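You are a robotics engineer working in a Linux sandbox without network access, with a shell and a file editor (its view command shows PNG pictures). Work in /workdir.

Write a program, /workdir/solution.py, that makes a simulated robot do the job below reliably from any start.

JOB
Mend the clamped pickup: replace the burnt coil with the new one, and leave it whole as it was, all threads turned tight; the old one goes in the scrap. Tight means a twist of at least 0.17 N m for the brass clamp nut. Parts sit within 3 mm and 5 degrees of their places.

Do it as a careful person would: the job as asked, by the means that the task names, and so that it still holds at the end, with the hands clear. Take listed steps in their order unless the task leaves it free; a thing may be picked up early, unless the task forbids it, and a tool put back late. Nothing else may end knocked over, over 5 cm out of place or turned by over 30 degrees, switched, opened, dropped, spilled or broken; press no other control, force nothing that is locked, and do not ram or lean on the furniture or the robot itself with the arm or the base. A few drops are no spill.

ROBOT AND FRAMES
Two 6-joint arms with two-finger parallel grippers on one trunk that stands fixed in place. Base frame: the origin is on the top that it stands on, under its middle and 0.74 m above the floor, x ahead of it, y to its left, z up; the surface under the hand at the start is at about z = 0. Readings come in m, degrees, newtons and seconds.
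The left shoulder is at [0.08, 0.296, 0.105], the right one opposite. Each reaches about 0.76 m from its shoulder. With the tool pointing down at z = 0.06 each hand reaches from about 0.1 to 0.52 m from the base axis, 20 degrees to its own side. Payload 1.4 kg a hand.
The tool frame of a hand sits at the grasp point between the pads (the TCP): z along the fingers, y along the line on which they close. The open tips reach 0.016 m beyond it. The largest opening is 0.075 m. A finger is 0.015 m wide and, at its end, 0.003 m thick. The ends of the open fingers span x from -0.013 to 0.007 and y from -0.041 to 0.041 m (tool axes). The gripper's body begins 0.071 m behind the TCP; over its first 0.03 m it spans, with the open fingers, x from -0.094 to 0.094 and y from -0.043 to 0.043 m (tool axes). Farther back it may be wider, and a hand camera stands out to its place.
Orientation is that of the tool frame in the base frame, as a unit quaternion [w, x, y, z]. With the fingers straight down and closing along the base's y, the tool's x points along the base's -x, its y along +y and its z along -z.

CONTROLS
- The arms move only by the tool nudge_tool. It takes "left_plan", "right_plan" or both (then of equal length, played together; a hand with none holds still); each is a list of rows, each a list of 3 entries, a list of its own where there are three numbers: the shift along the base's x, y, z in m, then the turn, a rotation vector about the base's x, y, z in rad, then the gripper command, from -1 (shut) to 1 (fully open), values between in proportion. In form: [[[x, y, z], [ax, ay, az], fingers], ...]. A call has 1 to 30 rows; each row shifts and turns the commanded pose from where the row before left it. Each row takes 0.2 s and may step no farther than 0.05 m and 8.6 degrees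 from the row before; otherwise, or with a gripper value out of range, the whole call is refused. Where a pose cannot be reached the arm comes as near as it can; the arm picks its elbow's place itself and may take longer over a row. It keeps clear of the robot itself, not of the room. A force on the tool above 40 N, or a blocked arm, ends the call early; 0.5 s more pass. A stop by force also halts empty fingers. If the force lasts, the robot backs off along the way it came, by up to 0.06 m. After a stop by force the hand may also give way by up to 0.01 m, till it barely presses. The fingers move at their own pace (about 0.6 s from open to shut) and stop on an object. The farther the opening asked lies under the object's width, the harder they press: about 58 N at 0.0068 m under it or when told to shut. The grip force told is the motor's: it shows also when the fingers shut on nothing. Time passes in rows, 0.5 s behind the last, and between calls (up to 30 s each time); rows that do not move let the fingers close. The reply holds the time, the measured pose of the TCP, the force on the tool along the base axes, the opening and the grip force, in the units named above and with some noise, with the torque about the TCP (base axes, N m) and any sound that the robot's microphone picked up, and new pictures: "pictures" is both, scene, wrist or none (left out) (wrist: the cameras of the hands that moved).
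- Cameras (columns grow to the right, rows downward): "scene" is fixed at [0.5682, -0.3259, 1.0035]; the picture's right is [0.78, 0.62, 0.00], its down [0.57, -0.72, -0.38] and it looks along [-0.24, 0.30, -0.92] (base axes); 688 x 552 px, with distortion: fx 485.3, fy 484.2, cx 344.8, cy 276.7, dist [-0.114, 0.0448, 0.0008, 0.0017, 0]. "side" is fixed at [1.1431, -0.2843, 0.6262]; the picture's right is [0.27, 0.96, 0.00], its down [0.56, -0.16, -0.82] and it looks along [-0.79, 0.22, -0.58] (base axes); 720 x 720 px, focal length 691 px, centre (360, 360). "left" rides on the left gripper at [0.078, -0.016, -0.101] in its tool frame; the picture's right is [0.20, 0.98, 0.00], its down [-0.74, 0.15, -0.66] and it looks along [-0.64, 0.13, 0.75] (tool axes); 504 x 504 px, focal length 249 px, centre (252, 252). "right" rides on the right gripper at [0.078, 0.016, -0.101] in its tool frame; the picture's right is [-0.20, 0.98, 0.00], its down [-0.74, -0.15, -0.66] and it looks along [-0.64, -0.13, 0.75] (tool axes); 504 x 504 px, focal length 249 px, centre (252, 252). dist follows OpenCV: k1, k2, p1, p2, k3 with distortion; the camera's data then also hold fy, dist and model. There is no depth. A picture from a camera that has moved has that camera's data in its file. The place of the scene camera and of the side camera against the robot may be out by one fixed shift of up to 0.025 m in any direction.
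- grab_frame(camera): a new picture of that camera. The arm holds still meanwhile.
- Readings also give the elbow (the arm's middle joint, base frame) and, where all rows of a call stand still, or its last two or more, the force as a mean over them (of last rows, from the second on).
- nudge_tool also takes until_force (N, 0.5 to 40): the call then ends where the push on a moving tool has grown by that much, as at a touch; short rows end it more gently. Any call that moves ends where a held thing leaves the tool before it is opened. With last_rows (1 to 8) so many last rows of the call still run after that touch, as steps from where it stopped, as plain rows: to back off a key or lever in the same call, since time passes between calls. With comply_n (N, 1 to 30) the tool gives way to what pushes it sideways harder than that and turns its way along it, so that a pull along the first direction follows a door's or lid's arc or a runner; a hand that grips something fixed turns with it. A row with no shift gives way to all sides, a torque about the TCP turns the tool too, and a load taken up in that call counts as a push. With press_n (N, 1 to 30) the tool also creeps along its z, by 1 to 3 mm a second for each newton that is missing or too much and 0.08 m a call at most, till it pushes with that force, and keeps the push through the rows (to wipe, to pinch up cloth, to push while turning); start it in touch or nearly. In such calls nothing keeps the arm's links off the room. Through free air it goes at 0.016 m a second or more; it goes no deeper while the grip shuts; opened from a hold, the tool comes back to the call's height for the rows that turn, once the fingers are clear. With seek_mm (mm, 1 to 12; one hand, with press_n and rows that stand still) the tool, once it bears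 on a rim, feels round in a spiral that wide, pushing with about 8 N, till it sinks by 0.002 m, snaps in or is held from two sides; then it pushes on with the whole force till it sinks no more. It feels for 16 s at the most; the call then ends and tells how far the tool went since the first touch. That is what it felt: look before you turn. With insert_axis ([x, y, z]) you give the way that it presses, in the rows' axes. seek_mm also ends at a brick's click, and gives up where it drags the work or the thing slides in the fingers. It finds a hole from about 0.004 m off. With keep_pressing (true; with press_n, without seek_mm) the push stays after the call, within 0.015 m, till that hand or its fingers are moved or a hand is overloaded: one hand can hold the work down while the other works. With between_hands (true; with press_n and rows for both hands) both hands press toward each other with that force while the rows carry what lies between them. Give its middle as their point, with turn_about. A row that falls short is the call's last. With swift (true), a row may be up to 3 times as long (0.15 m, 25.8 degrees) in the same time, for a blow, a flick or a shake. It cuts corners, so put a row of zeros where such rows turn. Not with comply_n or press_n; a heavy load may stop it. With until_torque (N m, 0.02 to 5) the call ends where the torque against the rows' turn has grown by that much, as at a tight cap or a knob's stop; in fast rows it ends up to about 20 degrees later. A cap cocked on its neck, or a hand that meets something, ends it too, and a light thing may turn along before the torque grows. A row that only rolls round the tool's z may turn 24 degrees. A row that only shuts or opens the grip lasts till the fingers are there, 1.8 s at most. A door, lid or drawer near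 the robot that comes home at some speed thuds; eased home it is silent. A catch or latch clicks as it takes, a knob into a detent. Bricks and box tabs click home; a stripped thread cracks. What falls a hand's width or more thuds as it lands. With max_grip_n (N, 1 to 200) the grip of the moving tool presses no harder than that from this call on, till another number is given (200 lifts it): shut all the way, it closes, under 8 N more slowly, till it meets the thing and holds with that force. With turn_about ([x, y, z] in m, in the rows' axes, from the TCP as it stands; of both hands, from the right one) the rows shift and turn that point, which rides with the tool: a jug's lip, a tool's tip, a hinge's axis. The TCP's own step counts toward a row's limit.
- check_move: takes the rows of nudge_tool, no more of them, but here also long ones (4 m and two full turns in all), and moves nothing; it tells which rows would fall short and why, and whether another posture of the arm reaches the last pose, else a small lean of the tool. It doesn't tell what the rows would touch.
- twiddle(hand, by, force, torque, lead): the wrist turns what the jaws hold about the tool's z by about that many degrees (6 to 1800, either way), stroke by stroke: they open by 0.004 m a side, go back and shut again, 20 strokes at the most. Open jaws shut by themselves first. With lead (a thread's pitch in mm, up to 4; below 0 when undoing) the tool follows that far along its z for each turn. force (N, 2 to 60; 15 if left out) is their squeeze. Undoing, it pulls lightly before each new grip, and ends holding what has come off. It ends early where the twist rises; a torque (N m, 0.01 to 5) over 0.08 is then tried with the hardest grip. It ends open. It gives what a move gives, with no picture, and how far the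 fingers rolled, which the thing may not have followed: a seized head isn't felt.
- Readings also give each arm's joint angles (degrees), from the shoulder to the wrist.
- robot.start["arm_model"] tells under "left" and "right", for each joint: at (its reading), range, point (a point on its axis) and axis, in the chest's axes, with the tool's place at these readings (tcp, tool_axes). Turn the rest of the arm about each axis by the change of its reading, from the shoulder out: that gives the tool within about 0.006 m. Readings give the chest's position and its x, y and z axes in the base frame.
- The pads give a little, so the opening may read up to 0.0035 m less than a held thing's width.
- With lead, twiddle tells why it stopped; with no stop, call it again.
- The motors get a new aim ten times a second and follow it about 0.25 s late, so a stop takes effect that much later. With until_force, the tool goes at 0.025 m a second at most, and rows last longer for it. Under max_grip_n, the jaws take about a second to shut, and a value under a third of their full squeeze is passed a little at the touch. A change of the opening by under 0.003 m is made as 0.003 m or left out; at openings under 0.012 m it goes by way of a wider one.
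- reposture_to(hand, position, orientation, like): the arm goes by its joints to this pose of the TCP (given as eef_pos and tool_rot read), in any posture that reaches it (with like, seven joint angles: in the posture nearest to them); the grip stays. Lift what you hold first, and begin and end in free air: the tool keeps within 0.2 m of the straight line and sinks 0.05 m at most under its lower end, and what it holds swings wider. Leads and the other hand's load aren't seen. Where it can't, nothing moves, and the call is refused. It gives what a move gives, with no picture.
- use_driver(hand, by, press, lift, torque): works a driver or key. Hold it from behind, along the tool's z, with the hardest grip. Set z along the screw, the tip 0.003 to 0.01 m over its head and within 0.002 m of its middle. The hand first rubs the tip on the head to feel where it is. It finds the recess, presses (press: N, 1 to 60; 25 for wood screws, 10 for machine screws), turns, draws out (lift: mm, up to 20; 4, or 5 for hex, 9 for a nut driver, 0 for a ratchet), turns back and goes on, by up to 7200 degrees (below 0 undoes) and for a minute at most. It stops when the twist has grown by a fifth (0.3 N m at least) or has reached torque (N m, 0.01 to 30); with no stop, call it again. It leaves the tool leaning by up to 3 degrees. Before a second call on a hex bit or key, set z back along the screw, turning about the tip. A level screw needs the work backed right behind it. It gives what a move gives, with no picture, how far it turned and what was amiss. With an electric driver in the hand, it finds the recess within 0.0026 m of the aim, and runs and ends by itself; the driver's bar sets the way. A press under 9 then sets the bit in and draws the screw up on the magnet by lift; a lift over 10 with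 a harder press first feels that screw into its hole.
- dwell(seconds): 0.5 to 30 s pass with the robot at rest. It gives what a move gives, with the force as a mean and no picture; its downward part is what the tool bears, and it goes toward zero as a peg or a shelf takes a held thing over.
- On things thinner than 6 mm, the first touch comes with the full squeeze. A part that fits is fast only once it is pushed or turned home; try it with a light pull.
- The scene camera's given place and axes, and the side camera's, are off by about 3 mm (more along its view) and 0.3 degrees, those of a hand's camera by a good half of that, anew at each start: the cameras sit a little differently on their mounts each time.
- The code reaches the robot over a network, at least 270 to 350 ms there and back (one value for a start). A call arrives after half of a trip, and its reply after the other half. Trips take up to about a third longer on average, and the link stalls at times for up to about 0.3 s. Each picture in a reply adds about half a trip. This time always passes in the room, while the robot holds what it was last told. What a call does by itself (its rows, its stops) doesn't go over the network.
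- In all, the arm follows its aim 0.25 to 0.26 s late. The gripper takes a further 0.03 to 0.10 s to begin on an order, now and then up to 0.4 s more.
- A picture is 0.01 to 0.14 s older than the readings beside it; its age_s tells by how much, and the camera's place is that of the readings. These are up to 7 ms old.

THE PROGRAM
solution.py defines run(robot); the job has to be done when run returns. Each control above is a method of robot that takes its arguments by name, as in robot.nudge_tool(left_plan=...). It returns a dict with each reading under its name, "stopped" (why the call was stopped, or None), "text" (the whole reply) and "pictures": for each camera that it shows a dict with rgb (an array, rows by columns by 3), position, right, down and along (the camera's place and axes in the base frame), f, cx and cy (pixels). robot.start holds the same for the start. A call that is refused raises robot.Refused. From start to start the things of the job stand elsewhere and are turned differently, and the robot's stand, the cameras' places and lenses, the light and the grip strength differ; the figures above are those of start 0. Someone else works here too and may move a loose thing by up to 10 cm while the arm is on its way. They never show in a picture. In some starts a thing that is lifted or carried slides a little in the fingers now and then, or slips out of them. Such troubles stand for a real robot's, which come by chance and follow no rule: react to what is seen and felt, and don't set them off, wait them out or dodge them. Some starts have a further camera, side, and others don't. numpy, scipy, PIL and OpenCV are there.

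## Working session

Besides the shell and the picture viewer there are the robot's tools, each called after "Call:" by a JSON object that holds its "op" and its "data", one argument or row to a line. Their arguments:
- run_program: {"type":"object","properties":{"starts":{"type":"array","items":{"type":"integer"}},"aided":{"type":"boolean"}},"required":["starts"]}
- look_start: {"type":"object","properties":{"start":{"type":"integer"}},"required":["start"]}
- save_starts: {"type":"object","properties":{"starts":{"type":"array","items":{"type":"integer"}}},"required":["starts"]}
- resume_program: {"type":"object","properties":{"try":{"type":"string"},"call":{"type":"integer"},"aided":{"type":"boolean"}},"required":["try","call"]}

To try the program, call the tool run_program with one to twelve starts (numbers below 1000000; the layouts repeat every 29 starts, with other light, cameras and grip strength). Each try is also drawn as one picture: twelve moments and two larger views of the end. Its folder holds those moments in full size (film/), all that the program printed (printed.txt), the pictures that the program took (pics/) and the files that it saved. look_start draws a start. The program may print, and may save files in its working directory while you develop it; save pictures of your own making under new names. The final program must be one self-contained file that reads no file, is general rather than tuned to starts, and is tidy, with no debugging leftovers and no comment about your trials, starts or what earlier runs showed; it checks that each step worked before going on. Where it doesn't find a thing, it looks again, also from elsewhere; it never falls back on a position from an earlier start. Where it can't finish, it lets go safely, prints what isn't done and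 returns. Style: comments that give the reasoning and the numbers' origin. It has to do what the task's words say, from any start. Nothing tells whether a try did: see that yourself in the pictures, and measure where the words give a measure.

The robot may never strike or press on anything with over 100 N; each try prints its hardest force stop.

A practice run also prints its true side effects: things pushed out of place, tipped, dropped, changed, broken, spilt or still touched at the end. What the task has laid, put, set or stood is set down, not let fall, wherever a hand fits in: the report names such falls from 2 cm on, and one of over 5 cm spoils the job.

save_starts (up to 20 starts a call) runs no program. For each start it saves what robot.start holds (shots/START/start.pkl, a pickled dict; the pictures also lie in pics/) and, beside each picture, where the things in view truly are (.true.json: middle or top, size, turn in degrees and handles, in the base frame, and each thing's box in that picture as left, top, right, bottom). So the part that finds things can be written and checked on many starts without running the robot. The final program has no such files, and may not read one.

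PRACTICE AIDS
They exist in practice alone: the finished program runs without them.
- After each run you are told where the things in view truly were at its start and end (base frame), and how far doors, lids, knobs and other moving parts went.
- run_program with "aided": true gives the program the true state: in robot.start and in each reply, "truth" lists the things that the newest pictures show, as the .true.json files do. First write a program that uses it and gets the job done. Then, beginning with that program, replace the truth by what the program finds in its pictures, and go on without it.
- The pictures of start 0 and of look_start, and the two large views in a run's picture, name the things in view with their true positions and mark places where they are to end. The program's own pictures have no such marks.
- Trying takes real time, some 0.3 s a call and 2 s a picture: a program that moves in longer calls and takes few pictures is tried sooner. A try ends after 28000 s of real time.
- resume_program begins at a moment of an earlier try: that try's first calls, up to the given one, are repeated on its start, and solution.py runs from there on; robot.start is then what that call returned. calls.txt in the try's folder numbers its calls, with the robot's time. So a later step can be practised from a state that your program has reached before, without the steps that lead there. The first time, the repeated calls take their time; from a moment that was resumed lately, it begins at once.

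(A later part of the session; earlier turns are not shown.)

Call:
{"op": "run_program", "data": {
  "starts": [280,281,282,283,284,285,286,287,288,289]
}}

```text
start 280: the program ran to its end; ended at 1622 s after 783 calls; force stops 0; side effects: none; picture: runs/076_start280/film.png
truly, at the start (base frame, m): potting jig middle [0.218, 0.157, 0.033], turned -72.0 degrees; magnet plate middle [0.218, 0.157, 0.028], turned -72.0 degrees; new coil middle [0.217, 0.029, 0.007], turned -160.0 degrees; cream pickup cover middle [0.218, 0.157, 0.034], turned -72.0 degrees; blue clamp bar middle [0.218, 0.157, 0.048], turned -72.0 degrees; brass clamp nut middle [0.199, 0.216, 0.059], turned -72.0 degrees; brass clamp nut middle [0.237, 0.098, 0.059], turned -72.0 degrees; scrap top [0.337, -0.378, 0.004], turned -111.0 degrees; scrap tray middle [0.337, -0.378, 0.013], turned -111.0 degrees; coil board middle [0.292, -0.133, 0.005], turned -91.0 degrees; blue cloth middle [0.366, 0.543, 0.019], its own corners [[0.316, 0.53, 0.001], [0.378, 0.455, 0.001], [0.385, 0.476, 0.063], [0.406, 0.681, 0.001]], 24% lying open; pickup leaflet middle [0.62, 0.051, 0.133], turned -78.0 degrees; grey t-shirt middle [0.115, 0.556, 0.041], its own corners (two of the hem, then the upper outer ends) [[-0.021, 0.6, 0.002], [0.115, 0.574, 0.001], [0.029, 0.479, 0.003], [0.045, 0.635, 0.001]], the middle of its top edge [0.254, 0.547, 0.009], 13% lying open
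truly, at the end (base frame, m): potting jig middle [0.218, 0.157, 0.033], turned -72.0 degrees; magnet plate middle [0.219, 0.157, 0.028], turned -72.0 degrees; cream pickup cover middle [0.218, 0.158, 0.034], turned -72.0 degrees; blue clamp bar middle [0.219, 0.157, 0.047], turned -72.0 degrees; brass clamp nut middle [0.199, 0.216, 0.058], turned 24.0 degrees; brass clamp nut middle [0.237, 0.098, 0.058], turned -5.0 degrees; burnt coil middle [0.335, -0.379, 0.011], turned 57.0 degrees; scrap top [0.337, -0.378, 0.004], turned -111.0 degrees; scrap tray middle [0.337, -0.378, 0.013], turned -111.0 degrees; coil board middle [0.292, -0.133, 0.005], turned -91.0 degrees; blue cloth middle [0.366, 0.543, 0.019], its own corners [[0.316, 0.53, 0.001], [0.378, 0.455, 0.001], [0.385, 0.476, 0.063], [0.406, 0.681, 0.001]], 24% lying open; pickup leaflet middle [0.62, 0.051, 0.133], turned -78.0 degrees; grey t-shirt middle [0.115, 0.556, 0.041], its own corners (two of the hem, then the upper outer ends) [[-0.021, 0.6, 0.002], [0.115, 0.574, 0.001], [0.029, 0.479, 0.003], [0.045, 0.635, 0.001]], the middle of its top edge [0.254, 0.547, 0.009], 13% lying open
The pickup is mended, and the burnt coil is in the scrap.

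start 281: the program ran to its end; ended at 2006 s after 1190 calls; force stops 0; side effects: none; picture: runs/076_start281/film.png
truly, at the start (base frame, m): potting jig middle [0.175, 0.21, 0.033], turned -84.0 degrees; magnet plate middle [0.175, 0.21, 0.028], turned -84.0 degrees; new coil middle [0.277, 0.145, 0.007], turned 4.0 degrees; cream pickup cover middle [0.175, 0.21, 0.034], turned -84.0 degrees; blue clamp bar middle [0.175, 0.21, 0.048], turned -84.0 degrees; brass clamp nut middle [0.169, 0.272, 0.059], turned -84.0 degrees; brass clamp nut middle [0.181, 0.149, 0.059], turned -84.0 degrees; scrap top [0.376, -0.296, 0.004], turned -90.0 degrees; scrap tray middle [0.376, -0.296, 0.013], turned -90.0 degrees; pickup leaflet middle [0.626, 0.151, 0.133], turned -97.0 degrees; coil board middle [0.302, -0.042, 0.005], turned -93.0 degrees; blue cloth middle [0.366, 0.643, 0.019], its own corners [[0.316, 0.63, 0.001], [0.378, 0.555, 0.001], [0.385, 0.576, 0.063], [0.406, 0.781, 0.001]], 24% lying open
truly, at the end (base frame, m): potting jig middle [0.181, 0.213, 0.033], turned -89.0 degrees; magnet plate middle [0.181, 0.213, 0.028], turned -89.0 degrees; cream pickup cover middle [0.182, 0.213, 0.034], turned -89.0 degrees; blue clamp bar middle [0.182, 0.213, 0.047], turned -89.0 degrees; brass clamp nut middle [0.18, 0.275, 0.058], turned -37.0 degrees; brass clamp nut middle [0.182, 0.151, 0.058], turned -9.0 degrees; burnt coil middle [0.38, -0.297, 0.011], turned -104.0 degrees; scrap top [0.379, -0.298, 0.004], turned -90.0 degrees; scrap tray middle [0.379, -0.298, 0.013], turned -90.0 degrees; pickup leaflet middle [0.626, 0.151, 0.133], turned -97.0 degrees; coil board middle [0.303, -0.042, 0.005], turned -93.0 degrees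; blue cloth middle [0.366, 0.643, 0.019], its own corners [[0.316, 0.63, 0.001], [0.378, 0.555, 0.001], [0.385, 0.576, 0.063], [0.406, 0.781, 0.001]], 24% lying open
Trying again: the clamp nut slipped out of the fingers.
The pickup is mended, and the burnt coil is in the scrap.

start 282: the program ran to its end; ended at 1873 s after 938 calls; force stops 0; side effects: none; picture: runs/076_start282/film.png
truly, at the start (base frame, m): potting jig middle [0.191, 0.217, 0.033], turned -99.0 degrees; magnet plate middle [0.191, 0.217, 0.028], turned -99.0 degrees; new coil middle [0.241, 0.033, 0.016], turned -35.0 degrees; cream pickup cover middle [0.191, 0.217, 0.034], turned -99.0 degrees; blue clamp bar middle [0.191, 0.217, 0.048], turned -99.0 degrees; brass clamp nut middle [0.201, 0.279, 0.059], turned -99.0 degrees; brass clamp nut middle [0.182, 0.156, 0.059], turned -99.0 degrees; scrap top [0.388, -0.295, 0.004], turned -81.0 degrees; scrap tray middle [0.388, -0.295, 0.013], turned -81.0 degrees; pickup leaflet middle [0.663, 0.171, 0.133], turned -91.0 degrees; coil board middle [0.297, -0.045, 0.005], turned -82.0 degrees; blue cloth middle [0.366, 0.643, 0.019], its own corners [[0.316, 0.63, 0.001], [0.378, 0.555, 0.001], [0.385, 0.576, 0.063], [0.406, 0.781, 0.001]], 24% lying open
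truly, at the end (base frame, m): potting jig middle [0.189, 0.219, 0.033], turned -98.0 degrees; magnet plate middle [0.19, 0.218, 0.028], turned -98.0 degrees; new coil middle [0.19, 0.219, 0.031], turned -97.0 degrees; cream pickup cover middle [0.19, 0.218, 0.034], turned -98.0 degrees; blue clamp bar middle [0.19, 0.219, 0.047], turned -98.0 degrees; brass clamp nut middle [0.198, 0.28, 0.058], turned -65.0 degrees; brass clamp nut middle [0.181, 0.157, 0.058], turned -71.0 degrees; burnt coil middle [0.384, -0.294, 0.011], turned -75.0 degrees; scrap top [0.387, -0.295, 0.004], turned -81.0 degrees; scrap tray middle [0.387, -0.295, 0.013], turned -81.0 degrees; pickup leaflet middle [0.663, 0.171, 0.133], turned -91.0 degrees; coil board middle [0.297, -0.045, 0.005], turned -82.0 degrees; blue cloth middle [0.366, 0.643, 0.019], its own corners [[0.316, 0.63, 0.001], [0.378, 0.555, 0.001], [0.385, 0.576, 0.063], [0.406, 0.781, 0.001]], 24% lying open
The pickup is mended, and the burnt coil is in the scrap.

start 283: the program ran to its end; ended at 1688 s after 815 calls; force stops 0; side effects: none; picture: runs/076_start283/film.png
truly, at the start (base frame, m): potting jig middle [0.24, 0.192, 0.033], turned -98.0 degrees; magnet plate middle [0.24, 0.192, 0.028], turned -98.0 degrees; new coil middle [0.273, -0.172, 0.016], turned -157.0 degrees; cream pickup cover middle [0.24, 0.192, 0.034], turned -98.0 degrees; blue clamp bar middle [0.24, 0.192, 0.048], turned -98.0 degrees; brass clamp nut middle [0.248, 0.253, 0.059], turned -98.0 degrees; brass clamp nut middle [0.231, 0.13, 0.059], turned -98.0 degrees; scrap top [0.327, -0.393, 0.004], turned -88.0 degrees; scrap tray middle [0.327, -0.393, 0.013], turned -88.0 degrees; coil board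 middle [0.287, -0.081, 0.005], turned -92.0 degrees; blue cloth middle [0.366, 0.543, 0.019], its own corners [[0.316, 0.53, 0.001], [0.378, 0.455, 0.001], [0.385, 0.476, 0.063], [0.406, 0.681, 0.001]], 24% lying open; pickup leaflet middle [0.614, 0.011, 0.133], turned -76.0 degrees; grey t-shirt middle [0.115, 0.556, 0.041], its own corners (two of the hem, then the upper outer ends) [[-0.021, 0.6, 0.002], [0.115, 0.574, 0.001], [0.029, 0.479, 0.003], [0.045, 0.635, 0.001]], the middle of its top edge [0.254, 0.547, 0.009], 13% lying open
truly, at the end (base frame, m): potting jig middle [0.24, 0.193, 0.033], turned -98.0 degrees; magnet plate middle [0.24, 0.193, 0.028], turned -97.0 degrees; cream pickup cover middle [0.241, 0.193, 0.034], turned -98.0 degrees; blue clamp bar middle [0.241, 0.192, 0.047], turned -98.0 degrees; brass clamp nut middle [0.249, 0.254, 0.058], turned -50.0 degrees; brass clamp nut middle [0.232, 0.131, 0.058], turned -75.0 degrees; burnt coil middle [0.326, -0.39, 0.011], turned 103.0 degrees; scrap top [0.327, -0.393, 0.004], turned -88.0 degrees; scrap tray middle [0.327, -0.393, 0.013], turned -88.0 degrees; blue cloth middle [0.366, 0.543, 0.019], its own corners [[0.316, 0.53, 0.001], [0.378, 0.455, 0.001], [0.385, 0.476, 0.063], [0.406, 0.681, 0.001]], 24% lying open; coil board middle [0.287, -0.081, 0.005], turned -92.0 degrees; pickup leaflet middle [0.614, 0.011, 0.133], turned -76.0 degrees; grey t-shirt middle [0.115, 0.556, 0.041], its own corners (two of the hem, then the upper outer ends) [[-0.021, 0.6, 0.002], [0.115, 0.574, 0.001], [0.029, 0.479, 0.003], [0.045, 0.635, 0.001]], the middle of its top edge [0.254, 0.547, 0.009], 13% lying open
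The pickup is mended, and the burnt coil is in the scrap.

start 284: the program ran to its end; ended at 2106 s after 1349 calls; force stops 2, the hardest at 42 N; side effects: none; picture: runs/076_start284/film.png
truly, at the start (base frame, m): potting jig middle [0.175, 0.207, 0.033], turned -84.0 degrees; magnet plate middle [0.175, 0.207, 0.028], turned -84.0 degrees; new coil middle [0.122, 0.008, 0.016], turned 136.0 degrees; cream pickup cover middle [0.175, 0.207, 0.034], turned -84.0 degrees; blue clamp bar middle [0.175, 0.207, 0.048], turned -84.0 degrees; brass clamp nut middle [0.168, 0.269, 0.059], turned -84.0 degrees; brass clamp nut middle [0.182, 0.145, 0.059], turned -84.0 degrees; scrap top [0.275, -0.295, 0.004], turned -89.0 degrees; scrap tray middle [0.275, -0.295, 0.013], turned -89.0 degrees; pickup leaflet middle [0.526, 0.096, 0.133], turned -80.0 degrees; coil board middle [0.193, -0.032, 0.005], turned -87.0 degrees; blue cloth middle [0.266, 0.643, 0.019], its own corners [[0.216, 0.63, 0.001], [0.278, 0.555, 0.001], [0.285, 0.576, 0.063], [0.306, 0.781, 0.001]], 24% lying open
truly, at the end (base frame, m): potting jig middle [0.207, 0.19, 0.033], turned -100.0 degrees; magnet plate middle [0.207, 0.191, 0.028], turned -100.0 degrees; new coil middle [0.207, 0.191, 0.031], turned 80.0 degrees; cream pickup cover middle [0.207, 0.191, 0.034], turned -101.0 degrees; blue clamp bar middle [0.208, 0.191, 0.047], turned -100.0 degrees; brass clamp nut middle [0.218, 0.251, 0.058], turned -160.0 degrees; brass clamp nut middle [0.196, 0.129, 0.058], turned 73.0 degrees; burnt coil middle [0.271, -0.293, 0.011], turned 104.0 degrees; scrap top [0.275, -0.295, 0.004], turned -89.0 degrees; scrap tray middle [0.275, -0.295, 0.013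], turned -89.0 degrees; pickup leaflet middle [0.526, 0.096, 0.133], turned -80.0 degrees; coil board middle [0.193, -0.032, 0.005], turned -87.0 degrees; blue cloth middle [0.266, 0.643, 0.019], its own corners [[0.216, 0.63, 0.001], [0.278, 0.555, 0.001], [0.285, 0.576, 0.063], [0.306, 0.781, 0.001]], 24% lying open
Trying again: the fingers missed the nut.
Trying again: the left hand was stopped short of its aim.
Trying again: the fingers missed the nut.
Trying again: the left hand was stopped short of its aim.
Trying again: the nut does not turn.
Trying again: the nut does not turn.
Trying again: the nut does not turn.
Trying again: the nut does not turn.
Trying again: the nut does not turn.
Trying again: the fingers missed the nut.
The pickup is mended, and the burnt coil is in the scrap.

start 285: the program ran to its end; ended at 1783 s after 859 calls; force stops 0; side effects: none; picture: runs/076_start285/film.png
truly, at the start (base frame, m): potting jig middle [0.176, 0.144, 0.033], turned -7.0 degrees; magnet plate middle [0.176, 0.144, 0.028], turned -7.0 degrees; new coil middle [0.233, -0.167, 0.016], turned -96.0 degrees; cream pickup cover middle [0.176, 0.144, 0.034], turned -7.0 degrees; blue clamp bar middle [0.176, 0.144, 0.048], turned -7.0 degrees; brass clamp nut middle [0.114, 0.151, 0.059], turned -7.0 degrees; brass clamp nut middle [0.237, 0.136, 0.059], turned -7.0 degrees; scrap top [0.37, -0.342, 0.004], turned -106.0 degrees; scrap tray middle [0.37, -0.342, 0.013], turned -106.0 degrees; blue cloth middle [0.366, 0.543, 0.019], its own corners [[0.316, 0.53, 0.001], [0.378, 0.455, 0.001], [0.385, 0.476, 0.063], [0.406, 0.681, 0.001]], 24% lying open; coil board middle [0.297, -0.076, 0.005], turned -84.0 degrees; pickup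 leaflet middle [0.623, 0.065, 0.133], turned -81.0 degrees; grey t-shirt middle [0.115, 0.556, 0.041], its own corners (two of the hem, then the upper outer ends) [[-0.021, 0.6, 0.002], [0.115, 0.574, 0.001], [0.029, 0.479, 0.003], [0.045, 0.635, 0.001]], the middle of its top edge [0.254, 0.547, 0.009], 13% lying open
truly, at the end (base frame, m): potting jig middle [0.174, 0.149, 0.033], turned -8.0 degrees; magnet plate middle [0.174, 0.148, 0.028], turned -8.0 degrees; cream pickup cover middle [0.173, 0.149, 0.034], turned -9.0 degrees; blue clamp bar middle [0.173, 0.149, 0.047], turned -9.0 degrees; brass clamp nut middle [0.113, 0.158, 0.058], turned -13.0 degrees; brass clamp nut middle [0.235, 0.14, 0.058], turned -23.0 degrees; burnt coil middle [0.369, -0.342, 0.011], turned 64.0 degrees; scrap top [0.37, -0.342, 0.004], turned -106.0 degrees; scrap tray middle [0.37, -0.342, 0.013], turned -106.0 degrees; blue cloth middle [0.366, 0.543, 0.019], its own corners [[0.316, 0.53, 0.001], [0.378, 0.455, 0.001], [0.385, 0.476, 0.063], [0.406, 0.681, 0.001]], 24% lying open; coil board middle [0.297, -0.076, 0.005], turned -84.0 degrees; pickup leaflet middle [0.623, 0.065, 0.133], turned -81.0 degrees; grey t-shirt middle [0.115, 0.556, 0.041], its own corners (two of the hem, then the upper outer ends) [[-0.021, 0.6, 0.002], [0.115, 0.574, 0.001], [0.029, 0.479, 0.003], [0.045, 0.635, 0.001]], the middle of its top edge [0.254, 0.547, 0.009], 13% lying open
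The pickup is mended, and the burnt coil is in the scrap.

start 286: the program ran to its end; ended at 1734 s after 882 calls; force stops 0; side effects: none; picture: runs/076_start286/film.png
truly, at the start (base frame, m): potting jig middle [0.238, 0.297, 0.033], turned -124.0 degrees; magnet plate middle [0.238, 0.297, 0.028], turned -124.0 degrees; new coil middle [0.271, -0.211, 0.016], turned 102.0 degrees; cream pickup cover middle [0.238, 0.297, 0.034], turned -124.0 degrees; blue clamp bar middle [0.238, 0.297, 0.048], turned -124.0 degrees; brass clamp nut middle [0.272, 0.348, 0.059], turned -124.0 degrees; brass clamp nut middle [0.203, 0.245, 0.059], turned -124.0 degrees; scrap top [0.354, -0.369, 0.004], turned -55.0 degrees; scrap tray middle [0.354, -0.369, 0.013], turned -55.0 degrees; coil board middle [0.305, -0.11, 0.005], turned -96.0 degrees; blue cloth middle [0.366, 0.543, 0.019], its own corners [[0.316, 0.53, 0.001], [0.378, 0.455, 0.001], [0.385, 0.476, 0.063], [0.406, 0.681, 0.001]], 24% lying open; pickup leaflet middle [0.607, 0.009, 0.133], turned -94.0 degrees; grey t-shirt middle [0.115, 0.556, 0.041], its own corners (two of the hem, then the upper outer ends) [[-0.021, 0.6, 0.002], [0.115, 0.574, 0.001], [0.029, 0.479, 0.003], [0.045, 0.635, 0.001]], the middle of its top edge [0.254, 0.547, 0.009], 13% lying open
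truly, at the end (base frame, m): potting jig middle [0.237, 0.296, 0.033], turned -124.0 degrees; magnet plate middle [0.238, 0.296, 0.028], turned -124.0 degrees; cream pickup cover middle [0.237, 0.296, 0.034], turned -124.0 degrees; blue clamp bar middle [0.238, 0.295, 0.047], turned -124.0 degrees; brass clamp nut middle [0.272, 0.348, 0.058], turned -60.0 degrees; brass clamp nut middle [0.203, 0.245, 0.058], turned -128.0 degrees; burnt coil middle [0.355, -0.37, 0.011], turned 134.0 degrees; scrap top [0.354, -0.369, 0.004], turned -55.0 degrees; scrap tray middle [0.354, -0.369, 0.013], turned -55.0 degrees; coil board middle [0.305, -0.11, 0.005], turned -96.0 degrees; blue cloth middle [0.366, 0.543, 0.019], its own corners [[0.316, 0.53, 0.001], [0.378, 0.455, 0.001], [0.385, 0.476, 0.063], [0.406, 0.681, 0.001]], 24% lying open; pickup leaflet middle [0.607, 0.009, 0.133], turned -94.0 degrees; grey t-shirt middle [0.115, 0.556, 0.041], its own corners (two of the hem, then the upper outer ends) [[-0.021, 0.6, 0.002], [0.115, 0.574, 0.001], [0.029, 0.479, 0.003], [0.045, 0.635, 0.001]], the middle of its top edge [0.254, 0.547, 0.009], 13% lying open
The pickup is mended, and the burnt coil is in the scrap.

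start 287: the program ran to its end; ended at 1642 s after 787 calls; force stops 0; side effects: none; picture: runs/076_start287/film.png
truly, at the start (base frame, m): potting jig middle [0.265, 0.247, 0.033], turned -92.0 degrees; magnet plate middle [0.265, 0.247, 0.028], turned -92.0 degrees; new coil middle [0.22, 0.059, 0.016], turned 38.0 degrees; cream pickup cover middle [0.265, 0.247, 0.034], turned -92.0 degrees; blue clamp bar middle [0.265, 0.247, 0.048], turned -92.0 degrees; brass clamp nut middle [0.267, 0.309, 0.059], turned -92.0 degrees; brass clamp nut middle [0.263, 0.185, 0.059], turned -92.0 degrees; scrap top [0.415, -0.265, 0.004], turned -89.0 degrees; scrap tray middle [0.415, -0.265, 0.013], turned -89.0 degrees; pickup leaflet middle [0.616, 0.124, 0.133], turned -83.0 degrees; coil board middle [0.303, -0.021, 0.005], turned -79.0 degrees; blue cloth middle [0.366, 0.643, 0.019], its own corners [[0.316, 0.63, 0.001], [0.378, 0.555, 0.001], [0.385, 0.576, 0.063], [0.406, 0.781, 0.001]], 24% lying open
truly, at the end (base frame, m): potting jig middle [0.267, 0.247, 0.033], turned -90.0 degrees; magnet plate middle [0.266, 0.247, 0.028], turned -90.0 degrees; new coil middle [0.267, 0.247, 0.031], turned 90.0 degrees; cream pickup cover middle [0.267, 0.247, 0.034], turned -90.0 degrees; blue clamp bar middle [0.268, 0.247, 0.047], turned -90.0 degrees; brass clamp nut middle [0.267, 0.309, 0.058], turned -99.0 degrees; brass clamp nut middle [0.266, 0.185, 0.058], turned -62.0 degrees; burnt coil middle [0.412, -0.265, 0.011], turned 80.0 degrees; scrap top [0.413, -0.265, 0.004], turned -89.0 degrees; scrap tray middle [0.413, -0.265, 0.013], turned -89.0 degrees; pickup leaflet middle [0.616, 0.124, 0.133], turned -83.0 degrees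; coil board middle [0.303, -0.021, 0.005], turned -79.0 degrees; blue cloth middle [0.366, 0.643, 0.019], its own corners [[0.316, 0.63, 0.001], [0.378, 0.555, 0.001], [0.385, 0.576, 0.063], [0.406, 0.781, 0.001]], 24% lying open
The pickup is mended, and the burnt coil is in the scrap.

start 288: the program ran to its end; ended at 1781 s after 836 calls; force stops 0; side effects: none; picture: runs/076_start288/film.png
truly, at the start (base frame, m): potting jig middle [0.259, 0.257, 0.033], turned -107.0 degrees; magnet plate middle [0.259, 0.257, 0.028], turned -107.0 degrees; new coil middle [0.296, 0.05, 0.016], turned 19.0 degrees; cream pickup cover middle [0.259, 0.257, 0.034], turned -107.0 degrees; blue clamp bar middle [0.259, 0.257, 0.048], turned -107.0 degrees; brass clamp nut middle [0.278, 0.316, 0.059], turned -107.0 degrees; brass clamp nut middle [0.241, 0.198, 0.059], turned -107.0 degrees; scrap top [0.387, -0.296, 0.004], turned -82.0 degrees; scrap tray middle [0.387, -0.296, 0.013], turned -82.0 degrees; pickup leaflet middle [0.632, 0.122, 0.133], turned -86.0 degrees; coil board middle [0.295, -0.057, 0.005], turned -95.0 degrees; blue cloth middle [0.366, 0.643, 0.019], its own corners [[0.316, 0.63, 0.001], [0.378, 0.555, 0.001], [0.385, 0.576, 0.063], [0.406, 0.781, 0.001]], 24% lying open
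truly, at the end (base frame, m): potting jig middle [0.259, 0.257, 0.033], turned -108.0 degrees; magnet plate middle [0.26, 0.257, 0.028], turned -108.0 degrees; new coil middle [0.259, 0.257, 0.031], turned 72.0 degrees; cream pickup cover middle [0.26, 0.256, 0.034], turned -108.0 degrees; blue clamp bar middle [0.26, 0.258, 0.047], turned -108.0 degrees; brass clamp nut middle [0.278, 0.316, 0.058], turned -103.0 degrees; brass clamp nut middle [0.24, 0.198, 0.058], turned -70.0 degrees; burnt coil middle [0.388, -0.298, 0.011], turned 106.0 degrees; scrap top [0.387, -0.296, 0.004], turned -82.0 degrees; scrap tray middle [0.387, -0.296, 0.013], turned -82.0 degrees; pickup leaflet middle [0.632, 0.122, 0.133], turned -86.0 degrees; coil board middle [0.295, -0.057, 0.005], turned -95.0 degrees; blue cloth middle [0.366, 0.643, 0.019], its own corners [[0.316, 0.63, 0.001], [0.378, 0.555, 0.001], [0.385, 0.576, 0.063], [0.406, 0.781, 0.001]], 24% lying open
Trying again: the new coil slipped out of the fingers.
The pickup is mended, and the burnt coil is in the scrap.

start 289: the program ran to its end; ended at 2062 s after 1144 calls; force stops 0; side effects: none; picture: runs/076_start289/film.png
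truly, at the start (base frame, m): potting jig middle [0.118, -0.15, 0.033], turned 3.0 degrees; magnet plate middle [0.118, -0.15, 0.028], turned 3.0 degrees; new coil middle [0.327, -0.361, 0.016], turned -5.0 degrees; cream pickup cover middle [0.118, -0.15, 0.034], turned 3.0 degrees; blue clamp bar middle [0.118, -0.15, 0.048], turned 3.0 degrees; brass clamp nut middle [0.056, -0.153, 0.059], turned 3.0 degrees; brass clamp nut middle [0.18, -0.147, 0.059], turned 3.0 degrees; scrap top [0.629, -0.359, 0.004], turned -50.0 degrees; coil board middle [0.344, -0.283, 0.005], turned -55.0 degrees; scrap tray middle [0.629, -0.359, 0.013], turned -50.0 degrees; pickup leaflet middle [0.454, 0.077, 0.133], turned -55.0 degrees; blue cloth middle [-0.09, 0.254, 0.019], its own corners [[-0.117, 0.209, 0.001], [-0.019, 0.2, 0.001], [-0.029, 0.22, 0.063], [-0.159, 0.38, 0.001]], 24% lying open
truly, at the end (base frame, m): potting jig middle [0.119, -0.15, 0.033], turned -2.0 degrees; magnet plate middle [0.12, -0.15, 0.028], turned -2.0 degrees; new coil middle [0.12, -0.15, 0.031], turned -3.0 degrees; cream pickup cover middle [0.119, -0.15, 0.034], turned -2.0 degrees; blue clamp bar middle [0.12, -0.149, 0.047], turned -2.0 degrees; brass clamp nut middle [0.058, -0.148, 0.058], turned -135.0 degrees; brass clamp nut middle [0.181, -0.153, 0.058], turned 87.0 degrees; burnt coil middle [0.622, -0.351, 0.011], turned 100.0 degrees; scrap top [0.628, -0.359, 0.004], turned -50.0 degrees; coil board middle [0.344, -0.283, 0.005], turned -55.0 degrees; scrap tray middle [0.628, -0.359, 0.013], turned -50.0 degrees; pickup leaflet middle [0.454, 0.077, 0.133], turned -55.0 degrees; blue cloth middle [-0.09, 0.254, 0.019], its own corners [[-0.117, 0.209, 0.001], [-0.019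, 0.2, 0.001], [-0.029, 0.22, 0.063], [-0.159, 0.38, 0.001]], 24% lying open
The pickup is mended, and the burnt coil is in the scrap.
```

View /workdir/runs/076_start284/film.png

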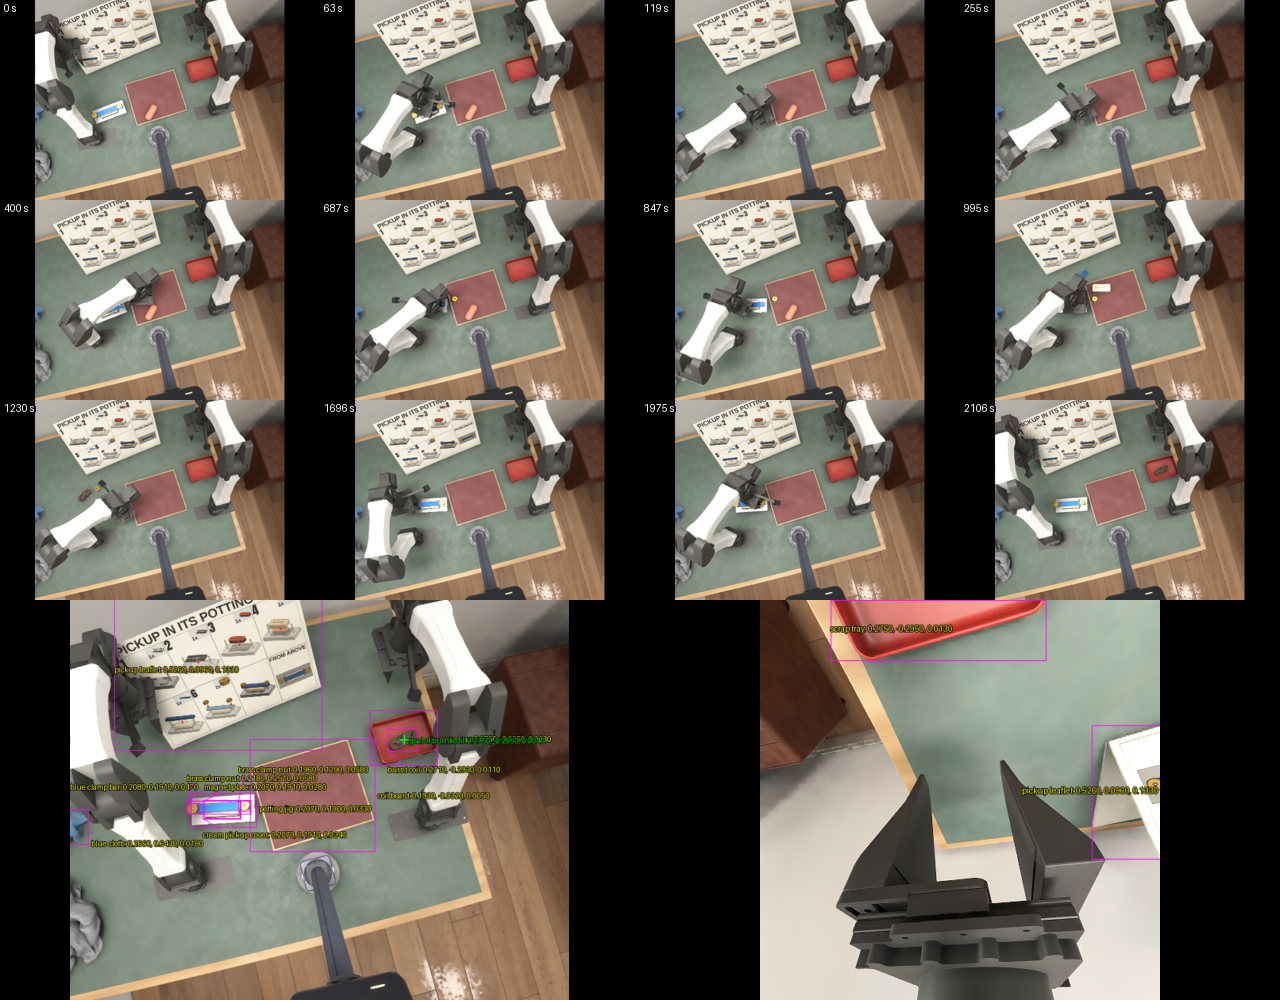

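```bash
cd /workdir && ls runs/076_start284 runs/076_start284/film; ls runs/076_start284/pics | wc -l; ls runs/076_start284/pics | head -30; sed -n 1,30p runs/076_start284/calls.txt; sed -n 1455,1503p solution.py
```

```text
runs/076_start284:
calls.txt
film
film.png
pics
printed.txt
solution.py

runs/076_start284/film:
00_0s.png
01_63s.png
02_119s.png
03_255s.png
04_400s.png
05_687s.png
06_847s.png
07_995s.png
08_1230s.png
09_1696s.png
10_1975s.png
11_2106s.png
410
000_left.json
000_left.png
000_right.json
000_right.png
000_scene.json
000_scene.png
000_side.json
000_side.png
001_scene.json
001_scene.png
006_left.json
006_left.png
010_left.json
010_left.png
015_left.json
015_left.png
018_left.json
018_left.png
021_left.json
021_left.png
1001_left.json
1001_left.png
1027_left.json
1027_left.png
1040_left.json
1040_left.png
1043_left.json
1043_left.png
1052_left.json
1052_left.png
1 0.2 s grab_frame
2 2.9 s check_move
3 5.7 s nudge_tool
4 8.1 s nudge_tool
5 8.5 s grab_frame
6 9.5 s check_move
7 11.0 s nudge_tool
8 11.3 s grab_frame
9 12.3 s check_move
10 19.2 s nudge_tool
11 20.8 s nudge_tool
12 21.1 s grab_frame
13 26.1 s nudge_tool
14 26.5 s grab_frame
15 31.3 s nudge_tool
16 31.6 s grab_frame
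17 32.6 s check_move
18 33.0 s check_move
19 33.3 s check_move
20 33.7 s check_move
21 34.0 s check_move
22 34.3 s check_move
23 34.7 s check_move
24 35.0 s check_move
25 35.4 s check_move
26 35.8 s check_move
27 36.2 s check_move
28 36.5 s check_move
29 36.9 s check_move
30 37.2 s check_move
                if self.see(arm, view, self.jig, near=False):
                    sightings.append((arm.read_pose, arm.angles, inv(arm.pose) @ self.jig.pose))
                    pictures.append((view, sightings[-1]))
                    self.jig.pose = arm.calibrate(sightings)
        if len(sightings) < 3:
            raise Mishap("the jig shows too poorly")
        self.surveyed = arm.calibrated = True
        for view, (read_pose, angles, _) in pictures:
            view.pose = arm.corrected(read_pose, angles, arm.offsets) @ arm.mount
        self.bench_views = [view for view, _ in pictures]
        self.relocate(self.jig, self.jig.pose)
        shift = self.jig.pose[:3, 3] - from_afar[:3, 3]
        if norm(shift) < 0.035:
            self.scene_shift += shift

    def over_nut(self, nut, yaw, rise):
        """The tool's pose for holding a nut that is `rise` over its seat."""
        return frame(moved(self.jig.pose, nut.seat[:3, 3])) @ lifted(nut_grip(nut, yaw), rise)

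    def free_headings(self, nut, place):
        """The widest run of tool headings over a nut that the arm's joints, base and mast allow."""
        arm = self.arm
        away = (place - arm.pivots[0]) * [1, 1, 0]
        yaws = np.degrees(np.arctan2(away[1], away[0])) + steps(110, 10)
        nearer = frame(-0.005 * (away / norm(away) + UP))  # the command may have to lead the hand by so much
        goals = np.array([nearer @ self.over_nut(nut, yaw, 0) for yaw in yaws])
        good = arm.solve(goals, 10)[1]
        if good.any() and not arm.is_clear(*goals[good]):
            blocked = [reached and not arm.is_clear(goal) for goal, reached in zip(goals, good)]
            good &= np.convolve(blocked, np.ones(3), "same") == 0  # stay a step off where it is blocked
        runs = [run for run in np.split(np.arange(len(yaws)), np.flatnonzero(np.diff(good)) + 1) if good[run[0]]]
        return yaws[max(runs, key=len, default=[])]

    def roll_range(self, nut):
        """The first and last heading of a stroke. Close to the arm's base, a hand that leans outward rolls farther."""
        place = moved(self.jig.pose, nut.seat[:3, 3])
        if nut not in self.roll_ranges or norm(place - self.roll_ranges[nut][0]) > 0.004:
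            runs = {}
            for nut.slant in (0, 10, 15, 20):
                runs[nut.slant] = self.free_headings(nut, place)
                if len(runs[nut.slant]) > 8:
                    break
            nut.slant, yaws = max(runs.items(), key=lambda entry: len(entry[1]))
            if len(yaws) < 3:
                raise Mishap("there is no room to turn a nut")
            self.roll_ranges[nut] = place, yaws[0], yaws[-1]
        return self.roll_ranges[nut][1:]

    def rise_of(self, nut):
```

```bash
cd /workdir && cat stub_full.py; sed -n 60,100p dev2.py; cat lg.sh; cp stub_full.py solution.py; cat src/e_arm.py
```

```text
import sys;sys.path.insert(0,'/workdir')
from dev2 import *
def run(robot): full(robot)
    for a in job.arms:a.robot=spy;a.limits[0,2]=LEAST_BEND;a.__dict__.setdefault("snags",[])
    job.__dict__.setdefault('cameras',['scene']);job.__dict__.setdefault('roll_ranges',{});job.__dict__.setdefault('turns',dict.fromkeys(job.nuts,0.0))
    for t,S in((job.jig,[JIG]),(job.tray,[TRAY]),(job.burnt,COILS),(job.coil,COILS),(job.cover,COVERS),(job.bar,BARS),(job.nuts[0],NUTS),(job.nuts[1],NUTS)):
        k=[x is t.shape for x in t.shapes].index(True) if hasattr(t,'shapes') else 0
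        t.__dict__.setdefault('slant',0);t.__dict__.setdefault('leads',0);t.__dict__.setdefault('handled',t in job.parts and t not in job.fitted and t is not job.coil);t.shapes=S;t.lie(S[k])
    return job
def tell(job,*names):
    for t in job.robot.truth:
        if any(n in t['name'] for n in names): log('      truth',t['name'],t.get('centre'),t['yaw'],t.get('tilt'),t.get('size'))
def full(robot,job=None,first=0,last=99):
    job=job or Job(Spy(robot))
    try:
        for k,(name,step,*parts) in enumerate(job.steps()):
            if first<=k<=last: job.step=k;job.attempt(step,*parts);tell(job,'jig',*[p.name.split()[-1] for p in parts]);save(job,f'{k} {name}')
        print('done')
    except Exception as e:
        import traceback;log(traceback.format_exc());print('FAILED',name,repr(e))
    job.withdraw()
def inject(seed,p=0.4):
    """Practice only: let held parts fall at random moments."""
    rng=np.random.default_rng(seed);play=Arm.play;done=set()
    def f(arm,rows,**o):
        who=sys._getframe(2).f_code.co_name;job=f.job;key=(getattr(job,'step',0),)
        if arm.held and who=='cross' and key not in done and rng.random()<p:
            done.add(key);k=int(rng.integers(1,len(rows)+1));play(arm,rows[:k],**o);log(f'DROP {arm.held.name} from',(arm.pose@arm.grasp)[:3,3]*1000)
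            arm.opening=arm.held.width+0.008;play(arm,[arm.row()]*3);arm.opening=0;name=arm.held.name.split()[-1]
            try: return play(arm,[arm.row()]*4)
            finally: arm.robot.grab_frame(camera='scene');tell(job,name,'jig')
        return play(arm,rows,**o)
    Arm.play=f;return f
#!/bin/bash
# lg.sh run from to [pattern]
awk -v a=$2 -v b=$3 '{ if (match($0,/\[[0-9]+\]/)) n=substr($0,RSTART+1,RLENGTH-2)+0; if (n>=a && n<=b) print }' runs/$1/log.txt | grep -E "${4:-.}" | sed -E -e 's/ t=[0-9.]+//' -e 's/ M=\[[^]]*\]//' -e 's/<attempt//; s/<run//' -e 's/stopped in row ([0-9]+) \([a-z ]*\): (the )?(.{14}).*/STOP\1 \3/' -e 's/  +/ /g' | cut -c1-${W:-140}
# ---------------------------------------------------------------- an arm

FULL_OPENING, FULL_GRIP = 0.075, 200
TIP = 0.016  # how far the fingertips reach beyond the TCP
ROW_TURN = np.radians(8.3)  # just under the limit for a row
DOWN = frame(axes=np.diag([-1.0, 1.0, -1.0]))
EASY_REACH = 0.33  # distance from a shoulder at which an upright hand has room to spare
TUCKED = (-28, 108, 78, 90, 0)  # joints 2 to 6 with the hand 0.2 m up and 0.18 m from the shoulder
LEAST_BEND = 29  # the elbow is straight at 14 degrees; near that, its friction reads as a force of 40 N
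ELBOW_SWING = 0.12  # a wall may run along the bench's edge, 0.18 m from a shoulder, and the elbow is 0.1 m thick

# Corners of a shut finger's outline in the tool frame: inner edge (0, 1), tip (2), outer edge (3),
# and where that ends on the finger nearer to the camera (4) and on the farther one (5).
FINGER = np.array([[-48.6, 3.0, -27.7], [-12.5, 0.8, 12.3], [4.0, 4.1, 16.8],
                   [4.1, 8.8, -10.1], [6.4, 24.1, -51.9], [0.6, 27.9, -44.1]]) / 1000
BODY_ROW = 345  # the gripper's body fills a hand picture from this row down


def hand_points(opening):
    """Points in the tool frame that outline the fingers and the gripper's body."""
    half = opening / 2
    finger = np.r_[np.linspace([-0.013, half + 0.003, TIP], [-0.072, half + 0.02, -0.055], 10),
                   np.linspace([-0.013, half, TIP], [-0.075, half + 0.004, -0.055], 10),
                   np.linspace([0.007, half + 0.004, TIP], [0.005, half + 0.009, -0.01], 4),
                   np.linspace([0.005, half + 0.009, -0.01], [0.008, half + 0.028, -0.05], 6)]
    body = grid(np.linspace(-0.094, 0.094, 11), np.linspace(-0.043, 0.043, 5), [-0.071, -0.1]).reshape(-1, 3)
    return np.r_[finger, finger * [1, -1, 1], body]


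class Mishap(Exception):
    """A step did not work out; it may be tried again."""


class Arm:
    """One arm with its gripper and camera.

    The joints read a few degrees off. `offsets` holds the estimate of that, and all poses
    that go in and out of this class are corrected by it.
    """

    def __init__(self, robot, side):
        self.robot, self.side, self.reply = robot, side, robot.start
        model = robot.start["arm_model"][side]
        chest = frame(robot.start["chest position"], np.transpose(robot.start["chest axes"]))
        self.moving = np.ptp(model["range"], axis=1) > 0
        axes = np.array(model["axis"])[self.moving] @ chest[:3, :3].T
        self.axes = axes / norm(axes, axis=1, keepdims=True)
        self.pivots = moved(chest, model["point"])[self.moving]
        self.rest = np.array(model["at"])[self.moving]
        self.rest_pose = chest @ frame(model["tcp"], rotation(rotation_vector(np.transpose(model["tool_axes"]))))
        self.limits = np.array(model["range"])[self.moving].T
        self.limits[0, 2] = LEAST_BEND
        self.offsets = np.zeros(6)
        self.calibrated = False
        self.mount = inv(self.read_pose) @ camera_pose(robot.start["pictures"][side])
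        self.mount_checks = []
        self.aim = self.read_pose
        self.opening = self.reading("gripper_width")
        self.home = self.angles
        self.held = self.grasp = None  # the thing in the fingers and its pose in the tool frame
        self.snags = []  # poses at which the hand has been stopped or has missed

    def reading(self, name):
        return self.reply[f"{self.side}_{name}"]

    @property
    def angles(self):
        return np.array(self.reading("joint angles"))[self.moving]

    @property
    def read_pose(self):
        return frame(self.reading("eef_pos"), Rotation.from_quat(np.roll(self.reading("tool_rot"), -1)).as_matrix())

    @property
    def pose(self):
        return self.corrected(self.read_pose, self.angles, self.offsets)

    def corrected(self, read_pose, angles, offsets):
        (plain, true), _ = self.forward(np.array([angles, angles + offsets]))
        return true @ inv(plain) @ read_pose

    def forward(self, angles):
        """Tool poses and their Jacobians for rows of joint angles."""
        poses = np.tile(np.eye(4), (len(angles), 1, 1))
        link, axes, pivots = poses.copy(), [], []
        for axis, pivot, turn in zip(self.axes, self.pivots, np.radians(angles - self.rest).T):
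            axes.append(poses[:, :3, :3] @ axis)
            pivots.append(poses[:, :3, :3] @ pivot + poses[:, :3, 3])
            link[:, :3, :3] = rotation(turn[:, None] * axis)
            link[:, :3, 3] = pivot - link[:, :3, :3] @ pivot
            poses = poses @ link
        poses = poses @ self.rest_pose
        columns = [np.c_[np.cross(axis, poses[:, :3, 3] - pivot), axis] for axis, pivot in zip(axes, pivots)]
        return poses, np.stack(columns, axis=2)

    def elbows(self, angles):
        """The elbow's place for rows of joint angles."""
        places = self.pivots[2]
        for joint in (1, 0):
            turns = np.radians(angles - self.rest)[:, joint, None] * self.axes[joint]
            places = Rotation.from_rotvec(turns).apply(places - self.pivots[joint]) + self.pivots[joint]
        return places

    def solve(self, goals, margin=4.0):
        """Joint angles for tool poses, and whether each is reached with room to spare.

        That is `margin` degrees inside the joints' limits, and as many millimetres inside the elbow's swing.
        """
        goals = np.asarray(goals)
        # Start facing the goal, with the wrist's last two joints in the middle of their ranges.
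        angles = np.tile(np.r_[self.rest[:4], 90, 0], (len(goals), 1))
        away, at_rest = goals[:, :2, 3] - self.pivots[0, :2], self.rest_pose[:2, 3] - self.pivots[0, :2]
        angles[:, 0] += np.degrees(np.arctan2(away[:, 1], away[:, 0])
                                   - np.arctan2(at_rest[1], at_rest[0])) * self.axes[0, 2]
        weights = np.repeat([1, 0.15], 3)  # a radian counts as much as the hand is long
        for _ in range(30):
            poses, slopes = self.forward(angles + self.offsets)
            turn = Rotation.from_matrix(goals[:, :3, :3] @ poses[:, :3, :3].transpose(0, 2, 1)).as_rotvec()
            error, slopes = np.c_[goals[:, :3, 3] - poses[:, :3, 3], turn] * weights, slopes * weights[:, None]
            if abs(error).max() < 2e-5:
                break
            across = slopes.transpose(0, 2, 1)
            change = np.degrees(np.linalg.solve(across @ slopes + 1e-4 * np.eye(6), across @ error[..., None])[..., 0])
            change /= np.maximum(1, abs(change).max(axis=1, keepdims=True) / 15)
            angles = np.clip(angles + change, self.limits[0] + margin, self.limits[1] - margin)
        widest = np.maximum(abs(self.pivots[0, 1]) + ELBOW_SWING - margin / 1000, abs(goals[:, 1, 3]))
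        return angles, (norm(error, axis=1) < 0.001) & (abs(self.elbows(angles + self.offsets)[:, 1]) < widest)

    def rows_to(self, goals, start, stride, swing=ROW_TURN):
        """Rows that lead the command from `start` through the goals, and the pose they end at."""
        angles, _ = self.solve(goals, 0)
        plain, true = self.forward(angles)[0], self.forward(angles + self.offsets)[0]
        rows = []
        for pose in plain @ inv(true) @ np.asarray(goals):
            shift, turn = pose[:3, 3] - start[:3, 3], rotation_vector(pose @ inv(start))
            count = int(max(norm(shift) / stride, norm(turn) / swing)) + 1
            rows += [self.row(shift / count, turn / count)] * count
            start = pose
        return rows, start

    def row(self, shift=(0, 0, 0), turn=(0, 0, 0)):
        fingers = np.clip(2 * self.opening / FULL_OPENING - 1, -1, 1)
        return [[float(value) for value in shift], [float(value) for value in turn], float(fingers)]

    def play(self, rows, **options):
        """Run rows; returns whether they were cut short."""
        for first in range(0, len(rows), 30):
            self.reply = self.robot.nudge_tool(**{f"{self.side}_plan": rows[first:first + 30]}, **options)
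            cut_short = bool(self.reply["stopped"]) or "out of reach" in self.reply["text"]
            if cut_short:
                self.aim = self.read_pose
                break
        if self.held and ("left the tool" in self.reply["text"]
                          or self.reading("gripper_width") < 0.3 * self.held.width):
            lost, self.held = self.held, None
            lost.pose, lost.astray = None, True
            raise Mishap(f"the {lost.name} slipped out of the fingers")
        return cut_short

    def move(self, *goals, stride=0.03, bound=False, **options):
        """Move through the goals; returns whether the move was cut short.

        A free hand steps from where it is, which takes out the joints' lag. One that is `bound`
        by something fixed steps from its last command, so that the push does not build up.
        """
        rows, self.aim = self.rows_to(goals, self.aim if bound else self.read_pose, stride)
        return self.play(rows + [self.row()], **options)

    def settle(self, goal, within=0.0007):
        """Friction holds the joints off their aim, so step again by what is missing."""
        for _ in range(4):
            if self.move(goal, stride=0.015):
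                self.snags.append(goal)
                raise Mishap(f"the {self.side} hand was stopped short of its aim")
            missing = goal[:3, 3] - self.pose[:3, 3]
            if self.reading("contact_force")[2] > 10 and missing[2] < 0:  # it stands on something: ease off
                self.move(lifted(self.pose, 0.004))
                break
            if norm(missing) < within:
                break

    def route(self, goal, height):
        """Up to `height`, across on the joints' own arc, which keeps the roll in range, and down."""
        start = self.pose
        (end,), (reached,) = self.solve([goal], 0)
        if not reached:
            self.snags.append(goal)
            raise Mishap(f"the {self.side} arm cannot reach where it has to go")
        count = 2 + int(abs(end - self.angles).max() / 7)
        poses = self.forward(np.linspace(self.angles, end, count) + self.offsets)[0]
        poses[:, 2, 3] = np.linspace(max(start[2, 3], height), max(goal[2, 3], height), count)
        angles, _ = self.solve(self.drawn_in(poses[int(start[2, 3] > height):]), 1)
        return [*self.forward(angles + self.offsets)[0], goal]  # where a joint is at its end, the hand gives way

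    def drawn_in(self, poses):
        """The poses, moved toward the shoulder where they would stretch the arm."""
        poses = np.array(poses)
        for _ in range(8):
            stretched = ~self.solve(poses, 1)[1] & (norm(poses[:, :2, 3] - self.pivots[0, :2], axis=1) > EASY_REACH)
            if not stretched.any():
                break
            poses[stretched, :2, 3] += 0.015 * (self.pivots[0, :2] - poses[stretched, :2, 3])
        return poses

    def is_clear(self, *goals):
        """The robot's own check of poses, which knows of its mast, its base and the other arm."""
        angles, _ = self.solve(goals[:1], 0)
        halfway = self.pose_at(*(angles[0] + self.angles) / 2)  # keeps the roll's direction
        rows, _ = self.rows_to([lifted(halfway, 0.02), *goals], self.read_pose, np.inf, np.inf)
        verdict = self.robot.check_move(**{f"{self.side}_plan": rows}).get(f"{self.side} hand would fall short", "")
        return set(re.findall(r"\d+", verdict.split("(")[0])) <= {"1"}

    def pose_at(self, *angles):
        return self.forward(np.array([angles]) + self.offsets)[0][0]

    @property
    def at_home(self):
        return abs(self.angles - self.home).max() < 5

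    def travel(self, goal, height):
        """The start pose may be close beside something tall, so the arm tucks in before it swings away."""
        if self.at_home:
            self.cross(self.pose_at(self.home[0], *TUCKED), height)
        self.cross(goal, height)

    def go_home(self, height):
        if not self.at_home:
            self.cross(self.pose_at(self.home[0], *TUCKED), height)
            self.cross(self.pose_at(*self.home), height)

    def cross(self, goal, height):
        self.move(*self.route(goal, height), stride=0.035)
        if "robot's body" in self.reply["text"]:  # farther ahead there is room to swing round
            ahead = level(x=0.08)
            start, end = (lifted(pose, max(0, height - pose[2, 3])) for pose in (self.pose, goal))
            if not self.move(start, ahead @ start):
                self.move(*self.route(ahead @ end, height), end, goal)
        if self.reply["stopped"] or norm((goal - self.pose)[:3, 3]) > 0.025:  # it may trail by a centimetre
            self.snags.append(goal)
            raise Mishap(f"the {self.side} hand was stopped on its way")

    def open(self, opening):
        self.opening, self.held = min(opening, FULL_OPENING), None
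        self.play([self.row()] * 2)

    def shut(self, force):
        self.opening = 0.0
        self.play([self.row()] * 3, max_grip_n=force)
        return self.reading("gripper_width")

    def finger_outlines(self):
        """Both fingers' corners, the one on the camera's side first."""
        corners = FINGER + [0, self.reading("gripper_width") / 2, 0]
        near = np.sign(self.mount[1, 3])
        return corners[[0, 1, 2, 3, 4]] * [1, near, 1], corners[[0, 1, 2, 3, 5]] * [1, -near, 1]

    def look(self):
        picture = self.robot.grab_frame(camera=self.side)["pictures"][self.side]
        if len(self.mount_checks) < 5 and self.reading("gripper_width") > FULL_OPENING - 0.001:
            self.check_mount(View(picture, self.mount))
        pose = self.pose
        view = View(picture, pose @ self.mount)
        view.clear[BODY_ROW:] = 0
        for corners in self.finger_outlines():
            roots = [corners[4] + [0.005, 0, -0.025], corners[4] * [0, 1, 0] + [-0.07, 0, -0.07],
                     [-0.07, corners[0, 1], -0.05]]
            view.blank(moved(pose, np.r_[corners, roots]))
        return view

    def check_mount(self, view):
        """The camera sits a millimetre or two off its given place; the open fingers show where."""
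        wires = [Wire(part) for corners in self.finger_outlines() for part in (corners[:2], corners[2:])]
        seen, match = fit(view, wires, np.eye(4), np.eye(4), spread(2, 2, 0.1, 0.1), reaches=(8, 6, 4, 3, 2, 1.5))
        if match > 0.75:
            self.mount_checks.append(self.mount[:3, 3] - seen[:3, 3])
            self.mount = frame(np.median(self.mount_checks, axis=0), self.mount[:3, :3])

    def calibrate(self, sightings):
        """Find the joint offsets with which all sightings show one level thing standing on the bench.

        A sighting is the read pose, the joint angles and the thing's pose in the tool frame.
        Backlash leaves about 1.2 mm and 0.5 degrees unexplained; offsets are about 2 degrees.
        """
        def misfit(values):
            errors = [untwist(inv(self.corrected(read_pose, angles, values[:6]))
                              @ level(*values[6:8], 0, values[8]) @ inv(seen)) / spread(1.2, 1.2, 0.5, 0.5)
                      for read_pose, angles, seen in sightings]
            return np.concatenate(errors + [values[:6] / 2])

        first = sightings[0][0] @ sightings[0][2]
        values = least_squares(misfit, np.r_[self.offsets, first[:2, 3], yaw_of(first)], loss="soft_l1", f_scale=2).x
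        self.offsets = values[:6]
        return level(*values[6:8], 0, values[8])
```

Call:
{"op": "run_program", "data": {
  "starts": [284],
  "aided": true
}}

```text
start 284: the program ran to its end; ended at 1976 s after 1124 calls; force stops 0; side effects: none; picture: runs/077_start284/film.png
truly, at the start (base frame, m): potting jig middle [0.175, 0.207, 0.033], turned -84.0 degrees; magnet plate middle [0.175, 0.207, 0.028], turned -84.0 degrees; new coil middle [0.122, 0.008, 0.016], turned 136.0 degrees; cream pickup cover middle [0.175, 0.207, 0.034], turned -84.0 degrees; blue clamp bar middle [0.175, 0.207, 0.048], turned -84.0 degrees; brass clamp nut middle [0.168, 0.269, 0.059], turned -84.0 degrees; brass clamp nut middle [0.182, 0.145, 0.059], turned -84.0 degrees; scrap top [0.275, -0.295, 0.004], turned -89.0 degrees; scrap tray middle [0.275, -0.295, 0.013], turned -89.0 degrees; pickup leaflet middle [0.526, 0.096, 0.133], turned -80.0 degrees; coil board middle [0.193, -0.032, 0.005], turned -87.0 degrees; blue cloth middle [0.266, 0.643, 0.019], its own corners [[0.216, 0.63, 0.001], [0.278, 0.555, 0.001], [0.285, 0.576, 0.063], [0.306, 0.781, 0.001]], 24% lying open
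truly, at the end (base frame, m): potting jig middle [0.193, 0.214, 0.033], turned -99.0 degrees; magnet plate middle [0.193, 0.215, 0.028], turned -99.0 degrees; new coil middle [0.193, 0.214, 0.031], turned 81.0 degrees; cream pickup cover middle [0.193, 0.214, 0.034], turned -99.0 degrees; blue clamp bar middle [0.194, 0.213, 0.047], turned -99.0 degrees; brass clamp nut middle [0.202, 0.276, 0.058], turned 75.0 degrees; brass clamp nut middle [0.184, 0.153, 0.058], turned -49.0 degrees; burnt coil middle [0.27, -0.293, 0.011], turned -76.0 degrees; scrap top [0.275, -0.295, 0.004], turned -89.0 degrees; scrap tray middle [0.275, -0.295, 0.013], turned -89.0 degrees; pickup leaflet middle [0.526, 0.096, 0.133], turned -80.0 degrees; coil board middle [0.193, -0.032, 0.005], turned -87.0 degrees; blue cloth middle [0.266, 0.643, 0.019], its own corners [[0.216, 0.63, 0.001], [0.278, 0.555, 0.001], [0.285, 0.576, 0.063], [0.306, 0.781, 0.001]], 24% lying open
done
```

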